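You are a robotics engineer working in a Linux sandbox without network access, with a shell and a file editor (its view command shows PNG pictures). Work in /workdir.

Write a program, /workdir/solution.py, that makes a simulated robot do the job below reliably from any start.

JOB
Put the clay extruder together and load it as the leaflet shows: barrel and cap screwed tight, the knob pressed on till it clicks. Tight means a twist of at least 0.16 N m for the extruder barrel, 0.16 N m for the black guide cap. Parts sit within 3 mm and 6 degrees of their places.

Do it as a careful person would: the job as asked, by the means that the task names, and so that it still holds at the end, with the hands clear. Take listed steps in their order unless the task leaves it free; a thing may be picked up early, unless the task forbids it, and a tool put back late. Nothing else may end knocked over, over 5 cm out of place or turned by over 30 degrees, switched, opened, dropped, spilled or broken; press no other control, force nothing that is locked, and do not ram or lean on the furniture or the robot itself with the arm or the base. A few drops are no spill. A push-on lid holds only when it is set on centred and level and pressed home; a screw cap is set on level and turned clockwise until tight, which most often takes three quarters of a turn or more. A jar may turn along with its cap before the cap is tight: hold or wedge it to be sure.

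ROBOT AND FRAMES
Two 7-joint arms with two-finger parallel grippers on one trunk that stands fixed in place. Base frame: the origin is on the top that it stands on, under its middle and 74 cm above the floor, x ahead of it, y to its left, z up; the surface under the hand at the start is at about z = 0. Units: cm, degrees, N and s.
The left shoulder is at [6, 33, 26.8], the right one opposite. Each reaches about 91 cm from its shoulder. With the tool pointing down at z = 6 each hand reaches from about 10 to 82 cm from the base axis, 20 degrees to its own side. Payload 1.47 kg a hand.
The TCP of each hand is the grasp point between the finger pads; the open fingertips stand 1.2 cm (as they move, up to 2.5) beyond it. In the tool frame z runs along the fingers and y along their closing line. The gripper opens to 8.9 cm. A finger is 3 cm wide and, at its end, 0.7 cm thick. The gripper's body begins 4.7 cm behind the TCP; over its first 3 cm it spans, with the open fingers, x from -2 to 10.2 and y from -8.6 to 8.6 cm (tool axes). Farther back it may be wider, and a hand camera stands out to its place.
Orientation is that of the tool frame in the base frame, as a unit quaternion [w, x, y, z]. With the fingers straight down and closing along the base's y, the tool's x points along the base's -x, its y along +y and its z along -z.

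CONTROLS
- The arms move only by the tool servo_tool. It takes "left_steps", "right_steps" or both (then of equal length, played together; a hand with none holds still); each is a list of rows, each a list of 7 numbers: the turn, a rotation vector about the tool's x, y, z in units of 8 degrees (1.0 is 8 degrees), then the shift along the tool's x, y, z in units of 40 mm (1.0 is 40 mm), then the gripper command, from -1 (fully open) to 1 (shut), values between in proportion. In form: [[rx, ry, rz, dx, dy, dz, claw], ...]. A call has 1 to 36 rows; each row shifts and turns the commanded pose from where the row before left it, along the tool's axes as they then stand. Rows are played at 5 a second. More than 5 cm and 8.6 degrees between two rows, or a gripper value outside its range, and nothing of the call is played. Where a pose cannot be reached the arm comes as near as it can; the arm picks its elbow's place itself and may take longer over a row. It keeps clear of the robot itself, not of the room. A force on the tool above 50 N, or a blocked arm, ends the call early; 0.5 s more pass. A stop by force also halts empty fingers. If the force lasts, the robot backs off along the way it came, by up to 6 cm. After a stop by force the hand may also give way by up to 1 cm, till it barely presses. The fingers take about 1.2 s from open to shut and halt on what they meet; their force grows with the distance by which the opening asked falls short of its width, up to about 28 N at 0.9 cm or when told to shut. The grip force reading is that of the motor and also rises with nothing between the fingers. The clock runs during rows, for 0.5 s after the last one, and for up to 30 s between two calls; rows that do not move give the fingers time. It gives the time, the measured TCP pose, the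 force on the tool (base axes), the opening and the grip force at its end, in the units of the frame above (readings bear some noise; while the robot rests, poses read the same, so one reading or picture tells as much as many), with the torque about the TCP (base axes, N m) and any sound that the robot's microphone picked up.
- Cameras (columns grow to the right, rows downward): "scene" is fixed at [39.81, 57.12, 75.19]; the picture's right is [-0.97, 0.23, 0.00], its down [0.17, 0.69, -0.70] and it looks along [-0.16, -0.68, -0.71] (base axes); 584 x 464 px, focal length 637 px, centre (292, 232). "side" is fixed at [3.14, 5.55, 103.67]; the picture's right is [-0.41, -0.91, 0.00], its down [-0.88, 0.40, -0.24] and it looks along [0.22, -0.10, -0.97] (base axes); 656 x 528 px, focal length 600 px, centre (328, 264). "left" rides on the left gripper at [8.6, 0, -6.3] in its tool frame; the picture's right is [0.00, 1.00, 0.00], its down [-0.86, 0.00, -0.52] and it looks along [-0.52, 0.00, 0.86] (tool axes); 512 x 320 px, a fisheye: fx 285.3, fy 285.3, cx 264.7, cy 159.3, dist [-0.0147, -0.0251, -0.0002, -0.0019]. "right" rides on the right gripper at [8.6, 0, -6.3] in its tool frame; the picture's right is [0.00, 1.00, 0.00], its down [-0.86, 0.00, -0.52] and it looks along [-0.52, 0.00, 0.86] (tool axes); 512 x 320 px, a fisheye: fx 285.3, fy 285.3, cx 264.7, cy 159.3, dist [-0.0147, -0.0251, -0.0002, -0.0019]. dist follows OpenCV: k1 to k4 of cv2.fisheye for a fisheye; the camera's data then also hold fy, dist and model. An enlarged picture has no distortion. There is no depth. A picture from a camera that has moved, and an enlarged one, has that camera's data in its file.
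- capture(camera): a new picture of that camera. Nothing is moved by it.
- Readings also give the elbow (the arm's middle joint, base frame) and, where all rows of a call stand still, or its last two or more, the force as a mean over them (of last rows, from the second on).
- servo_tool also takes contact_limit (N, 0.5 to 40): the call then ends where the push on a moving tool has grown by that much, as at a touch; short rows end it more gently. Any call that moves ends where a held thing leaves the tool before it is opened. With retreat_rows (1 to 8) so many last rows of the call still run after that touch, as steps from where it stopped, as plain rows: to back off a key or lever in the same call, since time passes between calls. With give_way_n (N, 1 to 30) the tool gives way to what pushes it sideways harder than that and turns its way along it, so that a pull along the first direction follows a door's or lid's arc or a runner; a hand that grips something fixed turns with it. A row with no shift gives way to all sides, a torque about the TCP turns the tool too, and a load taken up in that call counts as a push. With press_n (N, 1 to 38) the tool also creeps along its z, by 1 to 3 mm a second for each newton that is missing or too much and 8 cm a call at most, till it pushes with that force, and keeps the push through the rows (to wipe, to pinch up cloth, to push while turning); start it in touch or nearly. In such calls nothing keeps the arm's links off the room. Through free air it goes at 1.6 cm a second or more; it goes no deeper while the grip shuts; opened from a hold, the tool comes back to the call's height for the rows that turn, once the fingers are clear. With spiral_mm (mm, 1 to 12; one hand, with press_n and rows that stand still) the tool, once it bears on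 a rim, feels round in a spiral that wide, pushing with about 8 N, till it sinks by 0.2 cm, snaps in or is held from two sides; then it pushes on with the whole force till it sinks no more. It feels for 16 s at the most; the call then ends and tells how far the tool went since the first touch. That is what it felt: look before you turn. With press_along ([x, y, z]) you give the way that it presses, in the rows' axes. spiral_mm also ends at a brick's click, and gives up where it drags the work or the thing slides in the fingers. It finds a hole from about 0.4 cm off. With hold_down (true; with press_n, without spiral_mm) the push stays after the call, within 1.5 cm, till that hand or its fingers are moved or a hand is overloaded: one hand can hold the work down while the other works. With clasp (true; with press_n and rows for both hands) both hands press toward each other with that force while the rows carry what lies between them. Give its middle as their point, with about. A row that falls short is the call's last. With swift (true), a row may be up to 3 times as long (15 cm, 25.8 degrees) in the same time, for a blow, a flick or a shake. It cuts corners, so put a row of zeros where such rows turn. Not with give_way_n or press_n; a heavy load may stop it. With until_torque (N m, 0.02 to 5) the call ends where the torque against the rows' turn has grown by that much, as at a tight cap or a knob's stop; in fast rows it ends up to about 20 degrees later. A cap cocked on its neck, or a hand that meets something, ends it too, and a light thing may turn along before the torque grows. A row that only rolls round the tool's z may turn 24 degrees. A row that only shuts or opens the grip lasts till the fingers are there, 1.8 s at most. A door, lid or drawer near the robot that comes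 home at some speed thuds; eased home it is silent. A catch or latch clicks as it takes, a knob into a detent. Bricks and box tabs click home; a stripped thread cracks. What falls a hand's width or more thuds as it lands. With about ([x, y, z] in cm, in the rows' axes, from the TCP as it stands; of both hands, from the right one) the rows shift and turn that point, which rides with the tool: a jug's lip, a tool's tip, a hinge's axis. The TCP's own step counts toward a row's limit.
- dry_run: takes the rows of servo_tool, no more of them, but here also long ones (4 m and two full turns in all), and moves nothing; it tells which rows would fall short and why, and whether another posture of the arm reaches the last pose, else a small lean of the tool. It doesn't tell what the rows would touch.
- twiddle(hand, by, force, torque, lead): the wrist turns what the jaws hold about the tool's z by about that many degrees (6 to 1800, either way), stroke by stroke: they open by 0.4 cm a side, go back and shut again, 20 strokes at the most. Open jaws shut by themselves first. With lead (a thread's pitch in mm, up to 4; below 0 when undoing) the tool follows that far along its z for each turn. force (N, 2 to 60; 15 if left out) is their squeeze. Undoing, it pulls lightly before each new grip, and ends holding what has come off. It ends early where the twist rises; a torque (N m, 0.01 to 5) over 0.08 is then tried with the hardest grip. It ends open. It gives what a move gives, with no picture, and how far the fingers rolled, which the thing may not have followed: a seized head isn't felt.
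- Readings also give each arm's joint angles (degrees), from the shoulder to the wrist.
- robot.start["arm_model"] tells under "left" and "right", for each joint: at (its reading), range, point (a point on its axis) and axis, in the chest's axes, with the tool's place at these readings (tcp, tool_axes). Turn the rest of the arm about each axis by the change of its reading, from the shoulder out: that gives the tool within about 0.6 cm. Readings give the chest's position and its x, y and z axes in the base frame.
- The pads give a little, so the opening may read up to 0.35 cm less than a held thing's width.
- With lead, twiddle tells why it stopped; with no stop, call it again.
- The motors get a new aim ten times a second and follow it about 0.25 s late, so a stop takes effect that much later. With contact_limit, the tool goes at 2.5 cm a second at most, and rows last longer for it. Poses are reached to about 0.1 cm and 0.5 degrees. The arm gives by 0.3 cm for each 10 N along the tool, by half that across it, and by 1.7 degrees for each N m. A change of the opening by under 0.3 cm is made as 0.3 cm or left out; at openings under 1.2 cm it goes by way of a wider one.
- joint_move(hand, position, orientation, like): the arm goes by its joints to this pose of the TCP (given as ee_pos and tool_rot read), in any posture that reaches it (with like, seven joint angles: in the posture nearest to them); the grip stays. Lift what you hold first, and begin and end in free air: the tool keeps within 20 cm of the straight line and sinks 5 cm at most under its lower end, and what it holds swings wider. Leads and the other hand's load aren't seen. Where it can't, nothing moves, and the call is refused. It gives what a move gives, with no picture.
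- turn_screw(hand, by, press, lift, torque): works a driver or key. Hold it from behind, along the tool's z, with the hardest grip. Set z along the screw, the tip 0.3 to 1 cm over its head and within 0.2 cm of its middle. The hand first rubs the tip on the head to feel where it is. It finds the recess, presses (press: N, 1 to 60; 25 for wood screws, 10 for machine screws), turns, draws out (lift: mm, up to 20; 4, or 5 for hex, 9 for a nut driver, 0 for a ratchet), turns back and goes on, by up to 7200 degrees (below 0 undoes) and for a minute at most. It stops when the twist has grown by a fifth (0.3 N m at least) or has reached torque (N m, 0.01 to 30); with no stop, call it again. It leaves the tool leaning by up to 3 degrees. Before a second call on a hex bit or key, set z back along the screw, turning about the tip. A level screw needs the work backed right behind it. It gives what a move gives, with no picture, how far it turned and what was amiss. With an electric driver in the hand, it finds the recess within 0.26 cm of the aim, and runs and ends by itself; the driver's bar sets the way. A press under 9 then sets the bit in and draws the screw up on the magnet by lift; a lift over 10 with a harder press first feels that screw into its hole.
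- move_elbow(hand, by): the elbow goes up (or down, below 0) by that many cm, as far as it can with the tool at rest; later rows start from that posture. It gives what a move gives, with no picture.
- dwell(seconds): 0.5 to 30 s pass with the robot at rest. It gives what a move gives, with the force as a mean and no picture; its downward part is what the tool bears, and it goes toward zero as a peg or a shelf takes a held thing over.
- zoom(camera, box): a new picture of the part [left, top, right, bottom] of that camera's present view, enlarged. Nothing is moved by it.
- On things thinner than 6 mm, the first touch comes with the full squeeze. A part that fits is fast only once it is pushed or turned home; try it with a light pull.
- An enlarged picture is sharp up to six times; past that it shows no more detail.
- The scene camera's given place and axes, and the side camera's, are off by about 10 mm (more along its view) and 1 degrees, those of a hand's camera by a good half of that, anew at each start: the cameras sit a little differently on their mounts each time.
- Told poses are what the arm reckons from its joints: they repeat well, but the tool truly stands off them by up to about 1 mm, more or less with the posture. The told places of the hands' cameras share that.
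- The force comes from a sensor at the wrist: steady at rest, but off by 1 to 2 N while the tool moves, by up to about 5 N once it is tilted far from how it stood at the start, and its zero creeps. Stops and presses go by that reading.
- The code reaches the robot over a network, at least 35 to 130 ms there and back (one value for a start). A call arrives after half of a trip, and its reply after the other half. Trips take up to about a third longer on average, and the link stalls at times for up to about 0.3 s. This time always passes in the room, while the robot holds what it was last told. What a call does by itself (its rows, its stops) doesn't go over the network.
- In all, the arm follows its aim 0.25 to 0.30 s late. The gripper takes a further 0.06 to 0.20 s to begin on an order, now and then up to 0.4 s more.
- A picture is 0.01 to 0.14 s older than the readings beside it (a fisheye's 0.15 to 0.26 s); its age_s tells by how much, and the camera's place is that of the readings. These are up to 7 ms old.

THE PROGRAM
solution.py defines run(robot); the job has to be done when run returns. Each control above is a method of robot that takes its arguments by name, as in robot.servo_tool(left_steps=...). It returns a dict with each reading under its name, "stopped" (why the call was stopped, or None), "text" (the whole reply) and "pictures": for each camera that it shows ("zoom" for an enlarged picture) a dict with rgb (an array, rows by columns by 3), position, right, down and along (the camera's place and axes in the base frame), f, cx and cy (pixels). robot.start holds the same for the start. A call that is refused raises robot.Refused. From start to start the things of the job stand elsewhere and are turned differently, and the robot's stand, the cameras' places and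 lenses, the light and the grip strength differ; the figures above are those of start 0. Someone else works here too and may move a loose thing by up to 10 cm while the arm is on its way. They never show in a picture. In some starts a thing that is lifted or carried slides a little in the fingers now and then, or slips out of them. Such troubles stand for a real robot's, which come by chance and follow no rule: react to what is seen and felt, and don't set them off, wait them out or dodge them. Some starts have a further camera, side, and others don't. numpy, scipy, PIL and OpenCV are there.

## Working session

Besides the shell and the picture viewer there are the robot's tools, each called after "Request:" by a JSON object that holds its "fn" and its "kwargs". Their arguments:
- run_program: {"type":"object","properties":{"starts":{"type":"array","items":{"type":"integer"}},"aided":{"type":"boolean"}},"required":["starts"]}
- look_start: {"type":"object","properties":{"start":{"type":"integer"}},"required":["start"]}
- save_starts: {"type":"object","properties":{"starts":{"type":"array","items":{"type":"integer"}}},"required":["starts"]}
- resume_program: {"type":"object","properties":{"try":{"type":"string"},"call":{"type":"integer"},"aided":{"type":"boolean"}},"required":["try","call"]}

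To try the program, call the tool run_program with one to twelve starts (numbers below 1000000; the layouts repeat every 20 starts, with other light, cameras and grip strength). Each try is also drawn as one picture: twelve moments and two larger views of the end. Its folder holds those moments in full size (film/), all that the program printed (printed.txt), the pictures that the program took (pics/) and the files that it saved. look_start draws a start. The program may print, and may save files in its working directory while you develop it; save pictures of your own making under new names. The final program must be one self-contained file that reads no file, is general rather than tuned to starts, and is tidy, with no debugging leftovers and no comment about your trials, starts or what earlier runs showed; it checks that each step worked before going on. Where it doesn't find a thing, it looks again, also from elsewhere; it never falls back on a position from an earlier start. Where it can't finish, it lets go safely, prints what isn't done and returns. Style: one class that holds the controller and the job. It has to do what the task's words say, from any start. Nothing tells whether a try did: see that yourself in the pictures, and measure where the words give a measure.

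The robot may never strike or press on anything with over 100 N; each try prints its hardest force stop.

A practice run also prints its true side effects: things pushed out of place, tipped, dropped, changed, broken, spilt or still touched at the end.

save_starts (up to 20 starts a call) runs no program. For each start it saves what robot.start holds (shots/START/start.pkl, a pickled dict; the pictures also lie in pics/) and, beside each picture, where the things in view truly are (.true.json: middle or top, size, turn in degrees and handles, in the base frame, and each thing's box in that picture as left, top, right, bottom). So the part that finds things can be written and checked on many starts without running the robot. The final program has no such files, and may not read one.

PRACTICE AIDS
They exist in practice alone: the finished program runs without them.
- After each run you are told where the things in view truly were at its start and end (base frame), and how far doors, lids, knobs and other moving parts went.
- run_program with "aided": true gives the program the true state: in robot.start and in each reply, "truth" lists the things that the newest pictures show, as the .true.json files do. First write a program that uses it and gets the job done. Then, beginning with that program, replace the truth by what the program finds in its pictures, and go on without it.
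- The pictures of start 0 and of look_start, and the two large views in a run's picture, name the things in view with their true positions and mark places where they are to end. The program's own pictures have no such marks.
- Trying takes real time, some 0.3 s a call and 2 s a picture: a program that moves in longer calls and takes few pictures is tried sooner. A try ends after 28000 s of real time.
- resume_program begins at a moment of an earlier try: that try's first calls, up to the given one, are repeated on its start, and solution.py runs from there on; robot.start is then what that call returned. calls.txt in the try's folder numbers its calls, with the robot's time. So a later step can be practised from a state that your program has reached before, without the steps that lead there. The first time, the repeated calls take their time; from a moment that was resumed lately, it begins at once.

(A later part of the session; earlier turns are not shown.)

```bash
cd /workdir && wc -l src/*.py && cat build.sh && cat src/a_head.py src/b_parts.py
```

```text
  106 src/a_head.py
  107 src/b_parts.py
  379 src/c_motion.py
  348 src/d_vision.py
  108 src/e_look.py
  231 src/f_handle.py
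  141 src/g_job.py
 1420 total
#!/bin/sh
# build.sh [dev hook]: join the sources into solution.py
cd /workdir; cat src/*.py $1 > solution.py; python3 -c "import solution"
"""Put the clay extruder together and load it, in the order of its leaflet.

Units are cm, degrees, N and N m. A pose is a 4 x 4 matrix in the base frame; a
part's own frame has its origin under its middle and its z along its axis.
"""
import heapq
from itertools import islice, product
from types import SimpleNamespace

import cv2
import numpy as np
from scipy.spatial import ConvexHull
from scipy.spatial.transform import Rotation

HANDS = ("left", "right")
OTHER = {"left": "right", "right": "left"}
UP = np.array([0.0, 0.0, 1.0])
WIDE_OPEN = 8.88
TRAVEL_FLOOR = 8.0  # hands and loads travel above every loose thing
WORK_RADIUS = 56.0  # how far from the stand a loose thing is looked for
HOVER = 11.0  # how far above a grip the hand takes its first look
DESCENT = (HOVER, 5, 2.5, 0)
LEEWAY = 1.8  # how much wider than a thing the fingers open


class Trouble(Exception):
    """A step did not go as it should."""


def pose(shift=(0, 0, 0), turn=(0, 0, 0)):
    """The pose with this origin and this rotation vector."""
    matrix = np.eye(4)
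    matrix[:3, :3] = Rotation.from_rotvec(np.radians(turn)).as_matrix()
    matrix[:3, 3] = shift
    return matrix


def turn_of(matrix):
    """The rotation vector of a pose."""
    return Rotation.from_matrix(matrix[..., :3, :3]).as_rotvec(degrees=True)


def apply(matrix, points):
    """Points carried by a pose, or by each of a stack of poses."""
    return points @ np.swapaxes(matrix[..., :3, :3], -1, -2) + matrix[..., None, :3, 3]


def moved(matrix, shift):
    """A pose shifted along the base's axes."""
    return pose(shift) @ matrix


def raised(tool, height):
    """A tool pose that much higher, reached without moving along the fingers' closing line."""
    way = UP - tool[:3, 1] * tool[2, 1]
    return moved(tool, way * height / way[2])


def downward(point, yaw, tilt=0.0):
    """A tool pose with the fingers down, leant by tilt about their closing line."""
    return pose(point, (0, 0, yaw)) @ pose(turn=(0, 180 + tilt, 0))


def heading(vector):
    return np.degrees(np.arctan2(vector[1], vector[0]))


def lathe(*profile, centre=(0.0, 0.0)):
    """Corners of the convex body of revolution through these (radius, height)."""
    angle = np.linspace(0, 2 * np.pi, 64, endpoint=False)
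    return np.vstack([np.c_[centre[0] + r * np.cos(angle), centre[1] + r * np.sin(angle),
                            np.full(len(angle), z)] for r, z in profile])


def slab(xs, ys, zs, corner=0.06):
    """Corners of a box whose upright edges are rounded."""
    ring = lathe((corner, 0.0))[::2, :2]
    ring += np.where(ring >= 0, [xs[1] - corner, ys[1] - corner], [xs[0] + corner, ys[0] + corner])
    return np.vstack([np.c_[ring, np.full(len(ring), z)] for z in zs])


def prism(at, half=(0.0, 0.0), rounding=0.0, heights=(0.0, 1.0), offset=0.0):
    """An upright obstacle: a rectangle round a pose's origin, grown by rounding."""
    axis = at[:2, 0] / np.linalg.norm(at[:2, 0])
    return [*(at[:2, 3] + offset * axis), *axis, *half, rounding, *heights]


def fingertip(opening):
    """How far the fingertips stand beyond the TCP; they swing on 5.5 cm links."""
    return np.sqrt(5.5 ** 2 - (opening / 2 - 0.9) ** 2) - 3.0


# The right arm as spheres (link, x, y, z from its foot with all joints at zero, radius).
# The left arm is its mirror image.
ARM_SPHERES = np.array([
    (0, 0, 0, 3, 5.2), (0, 0, 0, 8, 5.2), (0, 0, 0, 13, 5.2), (0, 0, 0, 18, 5.2),
    (1, 0, 0, 23, 5.2), (1, 0, -1, 26.8, 5.5), (1, 0, 6.5, 26.8, 5.5),
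    (2, 0, 7, 33, 5.5), (2, 0, 6, 40, 5.5), (2, 0, 0, 41, 5.5),
    (3, 0, 0, 48, 5.3), (3, 2, 0, 53, 5.3), (3, 5.25, 0, 56, 5.5),
    (4, 5.25, -6.5, 56, 5.2), (4, 1.5, -6, 61, 5), (4, -2.5, -5, 66, 5), (4, -2.5, 0, 66, 5),
    (4, -2.5, 0, 71, 4.8), (5, -2.5, 0, 76, 4.8), (5, -2.5, -3.5, 81, 4.4),
    (5, -2.5, -6, 86, 4.2), (5, -2.5, -6, 90.3, 4.4),
    (6, -2.5, 2, 90.3, 4.8), (6, -6.3, 0, 91.5, 4.6), (6, -10.1, 0, 93, 4.6)])
MAST_SPHERES = np.array([(-0.24 * (z - 12), 0, z, 2.8) for z in range(13, 110, 3)])
ROBOT_PRISMS = [prism(pose(), rounding=5.1, heights=(0, 10)),
                prism(pose(), (8.6, 2.3), 0.5, (9.5, 12.7), offset=-2.4)]
# The fixed trunk and the flange of an arm's foot, as far as they hide the table from a camera.
FLANGE_SPHERES = np.insert(lathe((5.2, 0.5))[::3], 3, 1.1, axis=1)
TRUNK_SPHERES = np.array([(0, 0, z, 5.0) for z in (0, 3, 6, 8)] + [(x, 0, 11, 3.0) for x in (-6, -2, 2, 4.5)])


def shape(colour, pieces, grip=(0, 0, 0), rests=((0, 0),), marks=(), round_=True, coloured=None):
    """What is known of a thing.

    pieces are its convex solids, of which the first `coloured` have its colour; marks are flat
    outlines on it. grip is its width where it is taken, how high above its foot the fingertips
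    end when it stands, and where along its axis it is taken otherwise. rests are the ways in
    which it can lie (tilt, height of its origin), the usual one first.
    """
    corners = np.vstack(pieces)
    spheres = []
    for piece in pieces:
        low, high = piece.min(axis=0), piece.max(axis=0)
        radius = (high - low).min() / 2
        steps = [np.linspace(a + radius, b - radius, int((b - a) / (2 * radius) + 0.95)) for a, b in zip(low, high)]
        centres = np.stack(np.meshgrid(*steps), axis=-1).reshape(-1, 3)
        if round_:
            spans = np.maximum(np.hypot(centres[:, :1], centres[:, 1:2]), 1e-6)
            centres[:, :2] *= np.minimum(1, (high[0] - radius) / spans)
        spheres.append(np.c_[centres, np.full(len(centres), radius)])
    faces = [np.unique(ConvexHull(piece).equations.round(4), axis=0) for piece in pieces]
    return SimpleNamespace(colour=colour, pieces=pieces, marks=list(marks), rests=rests,
                           width=grip[0], pinch=grip[1], waist=grip[2],
                           round=round_, coloured=coloured or len(pieces), corners=corners, faces=faces,
                           height=corners[:, 2].max(), spheres=np.vstack(spheres))


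UNSEEN, WOOD, PALE, BLACK, BROWN, RED, ORANGE, GREEN, YELLOW, BLUE = range(10)
DISC = [lathe((1.7, 0), (1.8, 0.1), (1.8, 1.3), (1.7, 1.4))]
PLUG = [lathe((1.48, 0), (1.6, 0.12), (1.6, 2.3), (1.48, 2.42))]
SQUARE_HOLE = np.array([(x, y, 1.4) for x in (-0.6, 0.6) for y in (-0.6, 0.6)])
PARTS = {
    "dish": shape(PALE, [np.vstack([slab((-5.37, 5.37), (-2.37, 2.37), (0,), 0.45),
                                    slab((-5.5, 5.5), (-2.5, 2.5), (0.2, 1.8), 0.58)])], (5.0, 0.6, 1.0),
                  marks=[slab((-5.24, -5.22), (-1.9, 1.9), (1.8,), 0.01)], round_=False),
    "die": shape(RED, DISC, (3.6, 0.7, 0.7), ((0, 0), (90, 1.8)), [SQUARE_HOLE]),
    "barrel": shape(PALE, [lathe((2.6, 0), (2.7, 0.1), (2.7, 2.04), (2.2, 2.5)),
                           lathe((2.2, 2.5), (2.2, 7.2), (2.12, 8.0))],
                    (4.4, 4.6, 5.2), ((95, 2.85), (0, 0), (180, 8.0)), [lathe((1.7, 8.0)), lathe((2.24, 0))]),
    "brown plug": shape(BROWN, PLUG, (3.2, 1.1, 1.2), ((0, 0), (90, 1.6))),
    "white plug": shape(PALE, PLUG, (3.2, 1.1, 1.2), ((0, 0), (90, 1.6))),
    "plunger": shape(BLACK, [lathe((1.57, 0), (1.65, 0.08), (1.65, 1.07)), lathe((0.6, 1.07), (0.6, 5.9)),
                             lathe((0.4, 5.9), (0.4, 6.7), (0.3, 6.8))],
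                     (1.2, 2.4, 4.2), ((0, 0), (102, 1.84)), coloured=1),
    "cap": shape(BLACK, [lathe((2.75, 0), (2.8, 0.05), (2.8, 1.55), (2.75, 1.6))], (5.6, 0.35, 0.8),
                 ((0, 0), (90, 2.8))),
    "knob": shape(ORANGE, [lathe((1.8, 0), (1.9, 0.1), (1.9, 1.48), (1.62, 1.97), (0.81, 2.14), (0.1, 2.2))],
                  (3.8, 0.25, 0.8), ((0, 0), (90, 1.9))),
    "green die": shape(GREEN, DISC),
    "yellow die": shape(YELLOW, DISC),
    # The stand's origin is under its collar, and its x points to the post.
    "stand": shape(BLUE, [slab((-8.47, 6.17), (-4.975, 4.975), (0, 0.8)), slab((-1.1, 1.1), (-7.17, 7.17), (0, 0.62)),
                          slab((3.65, 5.78), (-1.52, 1.52), (0.8, 5.89)), slab((2.5, 5.78), (-1.52, 1.52), (4.88, 5.89)),
                          lathe((3.19, 4.88), (3.19, 5.89)), lathe((2.14, 5.89), (2.14, 6.86), (2.09, 6.91)),
                          lathe((0.4, 0.62), (0.4, 0.9), centre=(0, 6.19)),
                          lathe((0.4, 0.62), (0.4, 0.9), centre=(0, -6.19))], round_=False, coloured=5),
}
LOOSE = [name for name in PARTS if name != "stand"]
REVERSIBLE = ("die", "brown plug", "white plug")
# Where each part ends, in the stand's frame.
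SEATS = {"dish": pose((-1.95, 0, 0.8)), "die": pose(UP * 6.32), "barrel": pose(UP * 6.0), "brown plug": pose(UP * 7.72),
         "white plug": pose(UP * 10.12), "plunger": pose(UP * 12.52), "cap": pose(UP * 13.2), "knob": pose(UP * 18.5)}
# The barrel's tube as staves, so that a camera can look into its mouth.
STAVE = np.array([(x, side * 0.2 * x, z) for x in (1.85, 2.1) for side in (-1, 1) for z in (0, 7.9)])
STAVES = [ConvexHull(apply(pose(turn=(0, 0, yaw)), STAVE)).equations for yaw in np.arange(0, 360, 22.5)]
# The leaflet's origin is the middle of its lower edge; its x points to its back.
LEAFLET = np.array([(x, y, z) for y in (-21, 21) for x, z in ((0, 0), (14.1, 26.5), (19.3, 26.5), (19.3, 0))])
# Colours as (red less green, blue less green, brightness), in logarithms and against the table's wood.
COLOURS = np.float32([
           (WOOD, 0, 0, 0), (WOOD, 0, 0, -0.4), (WOOD, -0.04, 0.06, 0), (PALE, -0.18, 0.26, 0.35),
           (PALE, -0.16, 0.22, 0.0), (BLACK, -0.2, 0.3, -0.6), (BLACK, -0.12, 0.2, -0.9),
           (BROWN, 0.27, 0.03, -0.33), (BROWN, 0.24, 0.04, -0.7), (RED, 0.5, 0.2, -0.3),
           (RED, 0.27, 0.2, -0.05), (RED, 0.55, 0.2, -0.7), (ORANGE, 0.37, -0.27, -0.1),
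           (ORANGE, 0.25, -0.14, 0.05), (GREEN, -0.52, -0.05, -0.2), (YELLOW, 0, -0.36, 0.05),
           (BLUE, -0.46, 0.6, -0.15), (BLUE, -0.46, 0.6, -0.6)])
TINTS = np.float32([(1, 0, 1 / 3), (-1, -1, 1 / 3), (0, 1, 1 / 3)])
# Where each hand looks from above, as (hand, x, y, yaw).
STATIONS = {hand: [(hand, x, side * y, side * yaw) for x, y, yaw in
                   ((30, 24, 0), (36, -4, 0), (20, 2, 0), (46, 12, 0), (34, 34, 60), (34, 0, 180), (20, 20, -60))]
            for hand, side in (("left", 1), ("right", -1))}


class Extruder:
    """Controller and job."""

    def __init__(self, robot):
        self.robot = robot
        self.state = robot.start
        self.random = np.random.default_rng(0)
        self.arms = {hand: self.read_arm(hand) for hand in HANDS}
        self.claws = {hand: -1.0 for hand in HANDS}
        self.loads = {hand: None for hand in HANDS}
        self.aims = {hand: self.tool(hand) for hand in HANDS}
        self.mounts = {hand: self.read_mount(hand) for hand in HANDS}
        self.stands = {}
        self.rays = {}
        self.lenses = {hand: self.view(hand, robot.start["pictures"][hand]) for hand in HANDS}
        self.busy = None
        self.balked = {hand: [] for hand in HANDS}
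        self.stand = self.leaflet = None
        self.things = {}
        self.fitted = {}
        self.start_discs = [(x, y, r + 2) for hand in HANDS for x, y, _, r in self.body(hand)]
```

```bash
cd /workdir && cat src/c_motion.py
```

```text
    # ---- kinematics ----

    def read_arm(self, hand):
        """One arm's joints, tool and spheres as they stand at the start."""
        start = self.robot.start
        model = start["arm_model"][hand]
        chest = pose(start["chest position"])
        chest[:3, :3] = np.array(start["chest axes"]).T
        axes = np.array(model["axis"]) @ chest[:3, :3].T
        axes /= np.linalg.norm(axes, axis=1, keepdims=True)
        tool = pose(model["tcp"], Rotation.from_matrix(np.array(model["tool_axes"]).T).as_rotvec(degrees=True))
        arm = SimpleNamespace(at=np.array(model["at"]), limits=np.array(model["range"]), axes=axes,
                              points=apply(chest, np.array(model["point"])), tool=chest @ tool)
        arm.foot = arm.points[0] * [1, 1, 0]
        upright = self.links(arm, np.zeros((1, 7)))[0, ARM_SPHERES[:, 0].astype(int)]
        centres = ARM_SPHERES[:, 1:4] * [1, -np.sign(arm.foot[1]), 1] + arm.foot
        arm.centres = apply(np.linalg.inv(upright), centres[:, None])
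        return arm

    @staticmethod
    def links(arm, joints):
        """For each row of joint angles, how each link has moved since the start."""
        frames = np.tile(np.eye(4), (len(joints), 8, 1, 1))
        turns = np.radians(joints - arm.at)[..., None] * arm.axes
        turns = Rotation.from_rotvec(turns.reshape(-1, 3)).as_matrix().reshape(-1, 7, 3, 3)
        frames[:, 1:, :3, :3] = turns
        frames[:, 1:, :3, 3] = arm.points - np.einsum("njab,jb->nja", turns, arm.points)
        for joint in range(1, 8):
            frames[:, joint] = frames[:, joint - 1] @ frames[:, joint]
        return frames

    def tools(self, hand, joints):
        arm = self.arms[hand]
        return self.links(arm, np.atleast_2d(joints))[:, 7] @ arm.tool

    def solve(self, hand, joints, goals, freedom=1.0, rounds=12):
        """Joint angles near those given that put the tool at the goals, and whether they do."""
        arm = self.arms[hand]
        joints = np.array(joints, float)
        for _ in range(rounds):
            frames = self.links(arm, joints)
            tool = frames[:, 7] @ arm.tool
            axes = np.einsum("njab,jb->nja", frames[:, :7, :3, :3], arm.axes)
            points = apply(frames[:, :7], arm.points[:, None])[:, :, 0]
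            twist = turn_of(goals[..., :3, :3] @ np.swapaxes(tool[:, :3, :3], 1, 2))
            error = np.c_[goals[..., :3, 3] - tool[:, :3, 3], 30 * np.radians(twist)]
            slope = np.concatenate([np.cross(axes, tool[:, None, :3, 3] - points), 30 * axes], axis=2)
            slope *= np.reshape(freedom, (-1, 1))
            pull = np.linalg.solve(np.swapaxes(slope, 1, 2) @ slope + np.eye(6), error[..., None])
            step = np.degrees(slope @ pull)[..., 0] * freedom
            joints += step * 30 / np.maximum(np.abs(step).max(axis=1, keepdims=True), 30)
        return joints, np.linalg.norm(error, axis=1) < 0.1

    def postures(self, hand, goals):
        """Several postures for each goal, with the elbow in different places."""
        arm = self.arms[hand]
        seeds = np.array([[-swivel, 0, swivel, 100, 0, wrist, 0]
                          for swivel, wrist in ((0, 80), (30, 80), (-30, 80), (60, 80), (-60, 80), (0, -20))])
        owner = np.repeat(np.arange(len(goals)), len(seeds))
        joints = np.tile(seeds, (len(goals), 1)).astype(float)
        wrists = goals[owner, :3, 3] - 24 * goals[owner, :3, 2] - arm.foot
        joints[:, 0] += heading(wrists.T) * arm.axes[0, 2]
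        tool = self.tools(hand, joints)
        across = np.einsum("na,nab->bn", goals[owner, :3, 0], tool[:, :3, :2])
        joints[:, 6] = heading(across) * np.sign(arm.axes[6] @ arm.tool[:3, 2])
        joints, _ = self.solve(hand, joints, goals[owner], np.array([1, 1, 0.15, 1, 1, 1, 1]), rounds=14)
        joints, reached = self.solve(hand, joints, goals[owner], rounds=4)
        joints = (joints + 180) % 360 - 180
        good = reached & (self.joint_room(hand, joints) > 0)
        return joints[good], owner[good]

    def joint_room(self, hand, joints):
        """Degrees left to the nearest joint limit, less a reserve."""
        limits = self.arms[hand].limits
        return np.minimum(joints - limits[:, 0], limits[:, 1] - joints).min(axis=-1) - 6

    # ---- clearance ----

    @staticmethod
    def hand_spheres(opening, load=None):
        """The gripper, its camera and its load as spheres (x, y, z, radius) in the tool frame."""
        tip, pad = fingertip(opening), opening / 2
        finger = [(x, pad + 0.4, tip - back, 0.5) for x in (-1.1, 0, 1.1) for back in (0.5, 1.6, 2.8)]
        finger += [(0, pad + 0.6, tip - 2, 1.0), (0, pad + 1, tip - 4.4, 1.5), (0, pad + 2.7, tip - 5.9, 1.3),
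                   (0, pad + 3.7, tip - 6.3 - opening / 6, 1.5), (0.5, 2.7, -7, 2.9), (0, 1.8, -11.5, 3.8)]
        middle = [(0.5, 0, -7, 2.9), (0, 0, -16, 4.6), (-4.2, 0, -9.9, 2.5), (6, 0, -10.7, 1.3), (9.2, 0, -8.2, 2.5)]
        spheres = np.vstack([finger, np.array(finger) * [1, -1, 1, 1], middle])
        if load is not None:
            filling = PARTS[load.name].spheres
            spheres = np.vstack([spheres, np.c_[apply(load.pose, filling[:, :3]), filling[:, 3]]])
        return spheres

    def arm_spheres(self, hand, joints):
        """Centres of one arm's spheres for each row of joint angles, and its tool poses."""
        arm = self.arms[hand]
        frames = self.links(arm, np.atleast_2d(joints))
        centres = apply(frames[:, ARM_SPHERES[:, 0].astype(int)], arm.centres)[:, :, 0]
        return centres, frames[:, 7] @ arm.tool

    def body(self, hand, folded=False):
        """One arm with its hand, as spheres where it now stands or where it would be folded up."""
        centres, tools = self.arm_spheres(hand, self.folds(hand)[0] if folded else self.joints(hand))
        spheres = self.hand_spheres(self.opening(hand))
        return np.vstack([np.c_[centres[0], ARM_SPHERES[:, 4]],
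                          np.c_[apply(tools[0] if folded else self.tool(hand), spheres[:, :3]), spheres[:, 3]]])

    def prisms(self, skip=()):
        """Everything low that stands on the table, except what is named."""
        found = list(ROBOT_PRISMS)
        if "feet" not in skip:  # the berth that the robot keeps round its arms' feet
            found += [prism(pose(arm.foot), rounding=radius, heights=(0, top))
                      for arm in self.arms.values() for radius, top in ((7.5, 15.5), (6.3, 30))]
        if self.stand is not None and "stand" not in skip:
            found += [prism(self.stand, (7.35, 5), 0, (0, 1.1), offset=-1.15),
                      prism(self.stand, (1.2, 7.2), 0, (0, 0.9)), prism(self.stand, (2.3, 1.6), 0, (0, 5.9), 3.5),
                      prism(self.stand, rounding=3.2, heights=(4.8, 6.9))]
            found += [piece for name, at in self.fitted.items() for piece in self.footprint(name, at)]
        for name, at in self.things.items():
            if name not in skip:
                found += self.footprint(name, at)
        return np.array(found)

    @staticmethod
    def footprint(name, at):
        """A part at a pose, as one prism for each of its convex pieces."""
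        found = []
        for piece in PARTS[name].pieces:
            corners = apply(at, piece)
            middle, size, yaw = cv2.minAreaRect(corners[:, :2].astype(np.float32))
            rounding = min(size) / 2 if name != "dish" and abs(at[2, 2]) > 0.9 else 0.0
            found.append(prism(pose((*middle, 0), (0, 0, yaw)), np.array(size) / 2 - rounding, rounding,
                               (corners[:, 2].min(), corners[:, 2].max())))
        return found

    def room(self):
        """Half planes round the area that the robot and the things show to be free of walls."""
        discs = [(*arm.foot[:2], 14) for arm in self.arms.values()] + self.start_discs
        discs += [(*at[:2, 3], 16) for at in self.things.values()]
        ring = np.vstack([lathe((r, 0), centre=(x, y))[::4, :2] for x, y, r in discs])
        behind = np.array([-1.0, 0.0]) if self.stand is None else -self.stand[:2, 0]
        return ConvexHull(np.vstack([ring, ring + 40 * behind])).equations

    def gaps(self, hand, centres, radii, skip=(), floor=0.0):
        """For each set of spheres, its least distance from all but the hand's own arm."""
        x, y, z = np.moveaxis(centres.astype(np.float32), -1, 0)
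        gap = z - floor
        for px, py, cos, sin, half_x, half_y, rounding, low, high in self.prisms(skip).astype(np.float32):
            along = np.abs((x - px) * cos + (y - py) * sin) - half_x
            across = np.abs((y - py) * cos - (x - px) * sin) - half_y
            side = np.hypot(np.maximum(along, 0), np.maximum(across, 0)) - rounding
            gap = np.minimum(gap, np.hypot(np.maximum(side, 0), np.maximum(np.maximum(low - z, z - high), 0)))
        walls = self.room()
        gap = np.minimum(gap, 2 - (centres[..., :2] @ walls[:, :2].T + walls[:, 2]).max(axis=-1))
        if self.leaflet is not None:
            faces = ConvexHull(apply(self.leaflet, LEAFLET)).equations
            gap = np.minimum(gap, (centres @ faces[:, :3].T + faces[:, 3]).max(axis=-1) - 0.7)
        others = np.vstack([self.body(OTHER[hand], folded=OTHER[hand] == self.busy), MAST_SPHERES])
        squares = (centres ** 2).sum(-1)[..., None] - 2 * centres @ others[:, :3].T + (others[:, :3] ** 2).sum(-1)
        gap = np.minimum(gap, (np.sqrt(np.maximum(squares, 0)) - others[:, 3]).min(axis=-1) - 1.0)
        return (gap - radii).min(axis=-1)

    def arm_gaps(self, hand, joints, spheres):
        """Clearance of the arm's links from the room, and of its far end from its own shoulder."""
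        centres, tools = self.arm_spheres(hand, joints)
        link, radii = ARM_SPHERES[:, 0], ARM_SPHERES[:, 4]
        outer = self.gaps(hand, centres[:, link >= 2], radii[link >= 2] + 1, ["feet"], TRAVEL_FLOOR - 2)
        far = np.concatenate([centres[:, link >= 5], apply(tools, spheres[:, :3])], axis=1)
        far_radii = np.r_[radii[link >= 5], spheres[:, 3]]
        spans = np.linalg.norm(far[:, :, None] - centres[:, None, link <= 2], axis=-1)
        return np.minimum(outer, (spans - far_radii[:, None] - radii[link <= 2]).min(axis=(1, 2)) - 0.5), tools

    def travel_gaps(self, hand, joints):
        """Clearance of the whole arm with its load, as it must be kept on the way."""
        spheres = self.hand_spheres(self.opening(hand), self.loads[hand])
        gap, tools = self.arm_gaps(hand, joints, spheres)
        floor = TRAVEL_FLOOR if self.leaflet is not None else 27.0
        return np.minimum(gap, self.gaps(hand, apply(tools, spheres[:, :3]), spheres[:, 3], floor=floor - 1.5))

    # ---- planning ----

    def rank(self, hand, paths, costs, spheres, skip=(), least=0.2, tries=40):
        """Of several tool paths, those that this arm can follow: (cost, index, first posture), best first."""
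        paths = np.asarray(paths)
        between = paths[:, :-1].copy()
        between[..., 3] = (between[..., 3] + paths[:, 1:, :, 3]) / 2
        centres = apply(np.concatenate([paths, between], axis=1), spheres[:, :3])
        gap = self.gaps(hand, centres, spheres[:, 3], skip, floor=-50).min(axis=1)
        clear = (gap > least) & ((centres[..., 2] - spheres[:, 3]).min(axis=(1, 2)) > -0.05)
        costs = np.asarray(costs) + 2 * np.maximum(2 - gap, 0) ** 2
        for balked in self.balked[hand]:
            costs += 8 * (np.linalg.norm((paths - balked) * [4, 4, 4, 1], axis=(2, 3)).min(axis=1) < 3.5)
        kept = np.array([index for index in np.argsort(costs) if clear[index]][:tries], int)
        if not len(kept):
            return []
        joints, owner = self.postures(hand, paths[kept, -1])
        owner = kept[owner]
        gap, room = np.full(len(owner), np.inf), np.full(len(owner), np.inf)
        for stage in reversed(range(paths.shape[1] if len(owner) else 0)):
            joints, reached = self.solve(hand, joints, paths[owner, stage])
            gap = np.minimum(gap, self.arm_gaps(hand, joints, spheres)[0])
            room = np.minimum(room, np.where(reached, self.joint_room(hand, joints), -1))
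            room = np.minimum(room, joints[:, 3] - 25)  # a stretched elbow steers badly
        cost = costs[owner] + 0.5 * np.maximum(3 - gap, 0) ** 2 + 0.01 * np.maximum(25 - room, 0) ** 2
        cost += 0.004 * np.abs(joints - self.joints(hand)).sum(axis=1) + 0.01 * np.abs(joints[:, [2, 4]]).sum(axis=1)
        best = {}
        for row in np.argsort(cost):
            if gap[row] > 0 and room[row] > 0:
                best.setdefault(owner[row], (cost[row], owner[row], joints[row]))
        return list(best.values())

    def route(self, hand, goal):
        """Postures to pass through, each joined to the next by a clear straight line of the joints."""
        nodes = np.array([self.joints(hand), goal])
        ends = self.travel_gaps(hand, nodes)

        def clear(a, b):
            share = np.linspace(0, 1, int(np.abs(nodes[a] - nodes[b]).max() / 2) + 3)[:, None]
            line = nodes[a] + share * (nodes[b] - nodes[a])
            from_ends = np.abs(line[:, None] - nodes[:2]).max(axis=2)
            need = np.minimum((ends - 0.2 + from_ends / 15).min(axis=1), 1.5)
            return (self.travel_gaps(hand, line) > need).all()

        if clear(0, 1):
            return [goal]
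        tools = self.tools(hand, nodes)
        shifts = [(0, 0, 6), (0, 0, 14), (0, 0, 24), (8, 0, 12), (-8, 0, 12), (0, 10, 12), (0, -10, 12)]
        near, reached = self.solve(hand, np.repeat(nodes, len(shifts), axis=0),
                                   np.array([moved(tool, shift) for tool in tools for shift in shifts]))
        middle = nodes.mean(axis=0)
        blends = middle + (nodes[1] - middle) * self.random.uniform(-1.1, 1.1, (120, 7))
        blends += self.random.normal(0, 1, (120, 7)) * [20, 20, 10, 25, 10, 20, 30]
        extra = np.vstack([near[reached], blends])
        extra = extra[(self.joint_room(hand, extra) > 0) & (self.travel_gaps(hand, extra) > 0.3)]
        nodes = np.vstack([nodes, extra[:60]])
        lengths = np.linalg.norm((nodes[:, None] - nodes) * [1, 1, 1, 1, 0.7, 0.7, 0.3], axis=2)
        queue, done = [(0.0, 0.0, [0])], set()
        for _ in range(600):
            if not queue:
                break
            _, length, chain = heapq.heappop(queue)
            last = chain[-1]
            if last in done or (len(chain) > 1 and not clear(chain[-2], last)):
                continue
            if last == 1:
                return list(nodes[chain[1:]])
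            done.add(last)
            for node in set(range(len(nodes))) - done:
                further = length + lengths[last, node] + 15
                heapq.heappush(queue, (further + 1.5 * lengths[node, 1], further, chain + [node]))
        return None

    # ---- moving ----

    def call(self, control, **arguments):
        """Run a control and keep its readings."""
        try:
            reply = getattr(self.robot, control)(**arguments)
        except self.robot.Refused as refusal:
            raise Trouble(f"{control} was refused ({refusal})") from refusal
        if "left_ee_pos" in reply:
            self.state = reply
        return reply

    def tool(self, hand):
        w, x, y, z = self.state[hand + "_tool_rot"]
        return pose(self.state[hand + "_ee_pos"], Rotation.from_quat([x, y, z, w]).as_rotvec(degrees=True))

    def joints(self, hand):
        return np.array(self.state[hand + "_joint angles"])

    def opening(self, hand):
        return self.state[hand + "_opening"]

    def rest(self, seconds=0.5):
        self.call("dwell", seconds=seconds)

    def rows(self, hand, goal, stride):
        """Rows that take the tool to the goal in a straight line, stride cm at a time."""
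        start = self.aims[hand]
        twist, shift = turn_of(np.linalg.inv(start) @ goal), goal[:3, 3] - start[:3, 3]
        count = int(max(np.linalg.norm(shift) / stride, np.linalg.norm(twist) / 6)) + 1
        axes = [(start @ pose(turn=twist * row / count))[:3, :3] for row in range(count)]
        return [[*(twist / count / 8).tolist(), *(shift @ turned / count / 4).tolist(), self.claws[hand]]
                for turned in axes]

    def still(self, hand, count):
        return [[0.0] * 6 + [self.claws[hand]]] * count

    def play(self, hand, rows, **options):
        """Play rows; tells why they were stopped, if they were."""
        for first in range(0, len(rows), 36):
            stopped = self.call("servo_tool", **{hand + "_steps": rows[first:first + 36]}, **options)["stopped"]
            if stopped:
                return stopped
        return None

    def head_for(self, hand, goal, stride, **options):
        """Take the tool straight toward a pose; tells why it was stopped, if it was."""
        way = (goal - self.aims[hand])[:3, 3]
        stopped = self.play(hand, self.rows(hand, goal, stride) + self.still(hand, 1), **options)
        short = way * ((goal - self.tool(hand))[:3, 3] @ way) / (way @ way + 1e-9)
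        self.aims[hand] = moved(goal, -short) if stopped else goal
        if self.distance(self.tool(hand), self.aims[hand]) > 0.3:
            self.aims[hand] = self.tool(hand)
        return stopped

    @staticmethod
    def distance(one, other):
        """How far two poses are apart, a degree counting as a millimetre."""
        miss = np.linalg.inv(one) @ other
        return max(np.linalg.norm(miss[:3, 3]), 0.1 * np.linalg.norm(turn_of(miss)))

    def move(self, hand, goal, stride=3.0, **options):
        """Take the tool straight to a pose through free air."""
        for _ in range(3):
            stopped = self.head_for(hand, goal, stride, **options)
            if stopped:
                raise Trouble(f"the {hand} hand was {stopped}")
            if self.distance(self.tool(hand), goal) < 0.16:
                return
            self.aims[hand] = self.tool(hand)
        if self.distance(self.tool(hand), goal) > 0.4:
            self.balked[hand].append(goal)
            raise Trouble(f"the {hand} hand falls short")

    def set_opening(self, hand, opening):
        """Ask the fingers for an opening and wait till they rest."""
        self.claws[hand] = float(np.clip(1 - 2 * opening / WIDE_OPEN, -1, 1))
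        self.play(hand, self.still(hand, 3))

    def travel(self, hand, goal):
        """Take the arm to a posture by a clear route, with the other arm out of the way."""
        if self.busy != hand:
            if self.busy is not None:
                self.park(self.busy)
            self.busy = hand
        return self.follow(hand, goal)

    def follow(self, hand, goal):
        """Take the arm to a posture; tells whether there was a clear route that the robot would take."""
        route = self.route(hand, goal)
        for posture in route or ():
            for step in self.legs(hand, self.joints(hand), posture):
                tool = self.tools(hand, step)[0]
                x, y, z, w = Rotation.from_matrix(tool[:3, :3]).as_quat().tolist()
                try:
                    stopped = self.call("joint_move", hand=hand, position=tool[:3, 3].tolist(),
                                        orientation=[w, x, y, z], like=step.tolist())["stopped"]
                except Trouble:
                    return False
                self.aims[hand] = self.tool(hand) if stopped else tool
                if stopped:
                    raise Trouble(f"the {hand} arm was stopped: {stopped}")
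        return route is not None

    def legs(self, hand, start, goal):
        """Cut a line of the joints into legs along which the tool goes nearly straight."""
        share = np.linspace(0, 1, 9)[:, None]
        points = self.tools(hand, start + share * (goal - start))[:, :3, 3]
        if np.linalg.norm(points - points[0] - share * (points[-1] - points[0]), axis=1).max() < 4.5:
            return [goal]
        middle = (start + goal) / 2
        return self.legs(hand, start, middle) + self.legs(hand, middle, goal)

    def folds(self, hand):
        """Postures in which an arm waits, high over its own foot."""
        arm = self.arms[hand]
        inward = -np.sign(arm.foot[1]) * arm.axes[0, 2]
        return np.array([[inward * swing, lean, 0, bend, 0, 60, np.clip(self.joints(hand)[6], -150, 150)]
                         for swing in (0, 12, 25) for lean, bend in ((-30, 75), (-20, 60))])

    def park(self, hand):
        folds = self.folds(hand)
        gaps = np.minimum(self.travel_gaps(hand, folds), 2.5)
        if not any(self.follow(hand, folds[index]) for index in np.argsort(-gaps, kind="stable")):
            raise Trouble(f"the {hand} arm cannot fold up")
        if self.busy == hand:
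            self.busy = None
```

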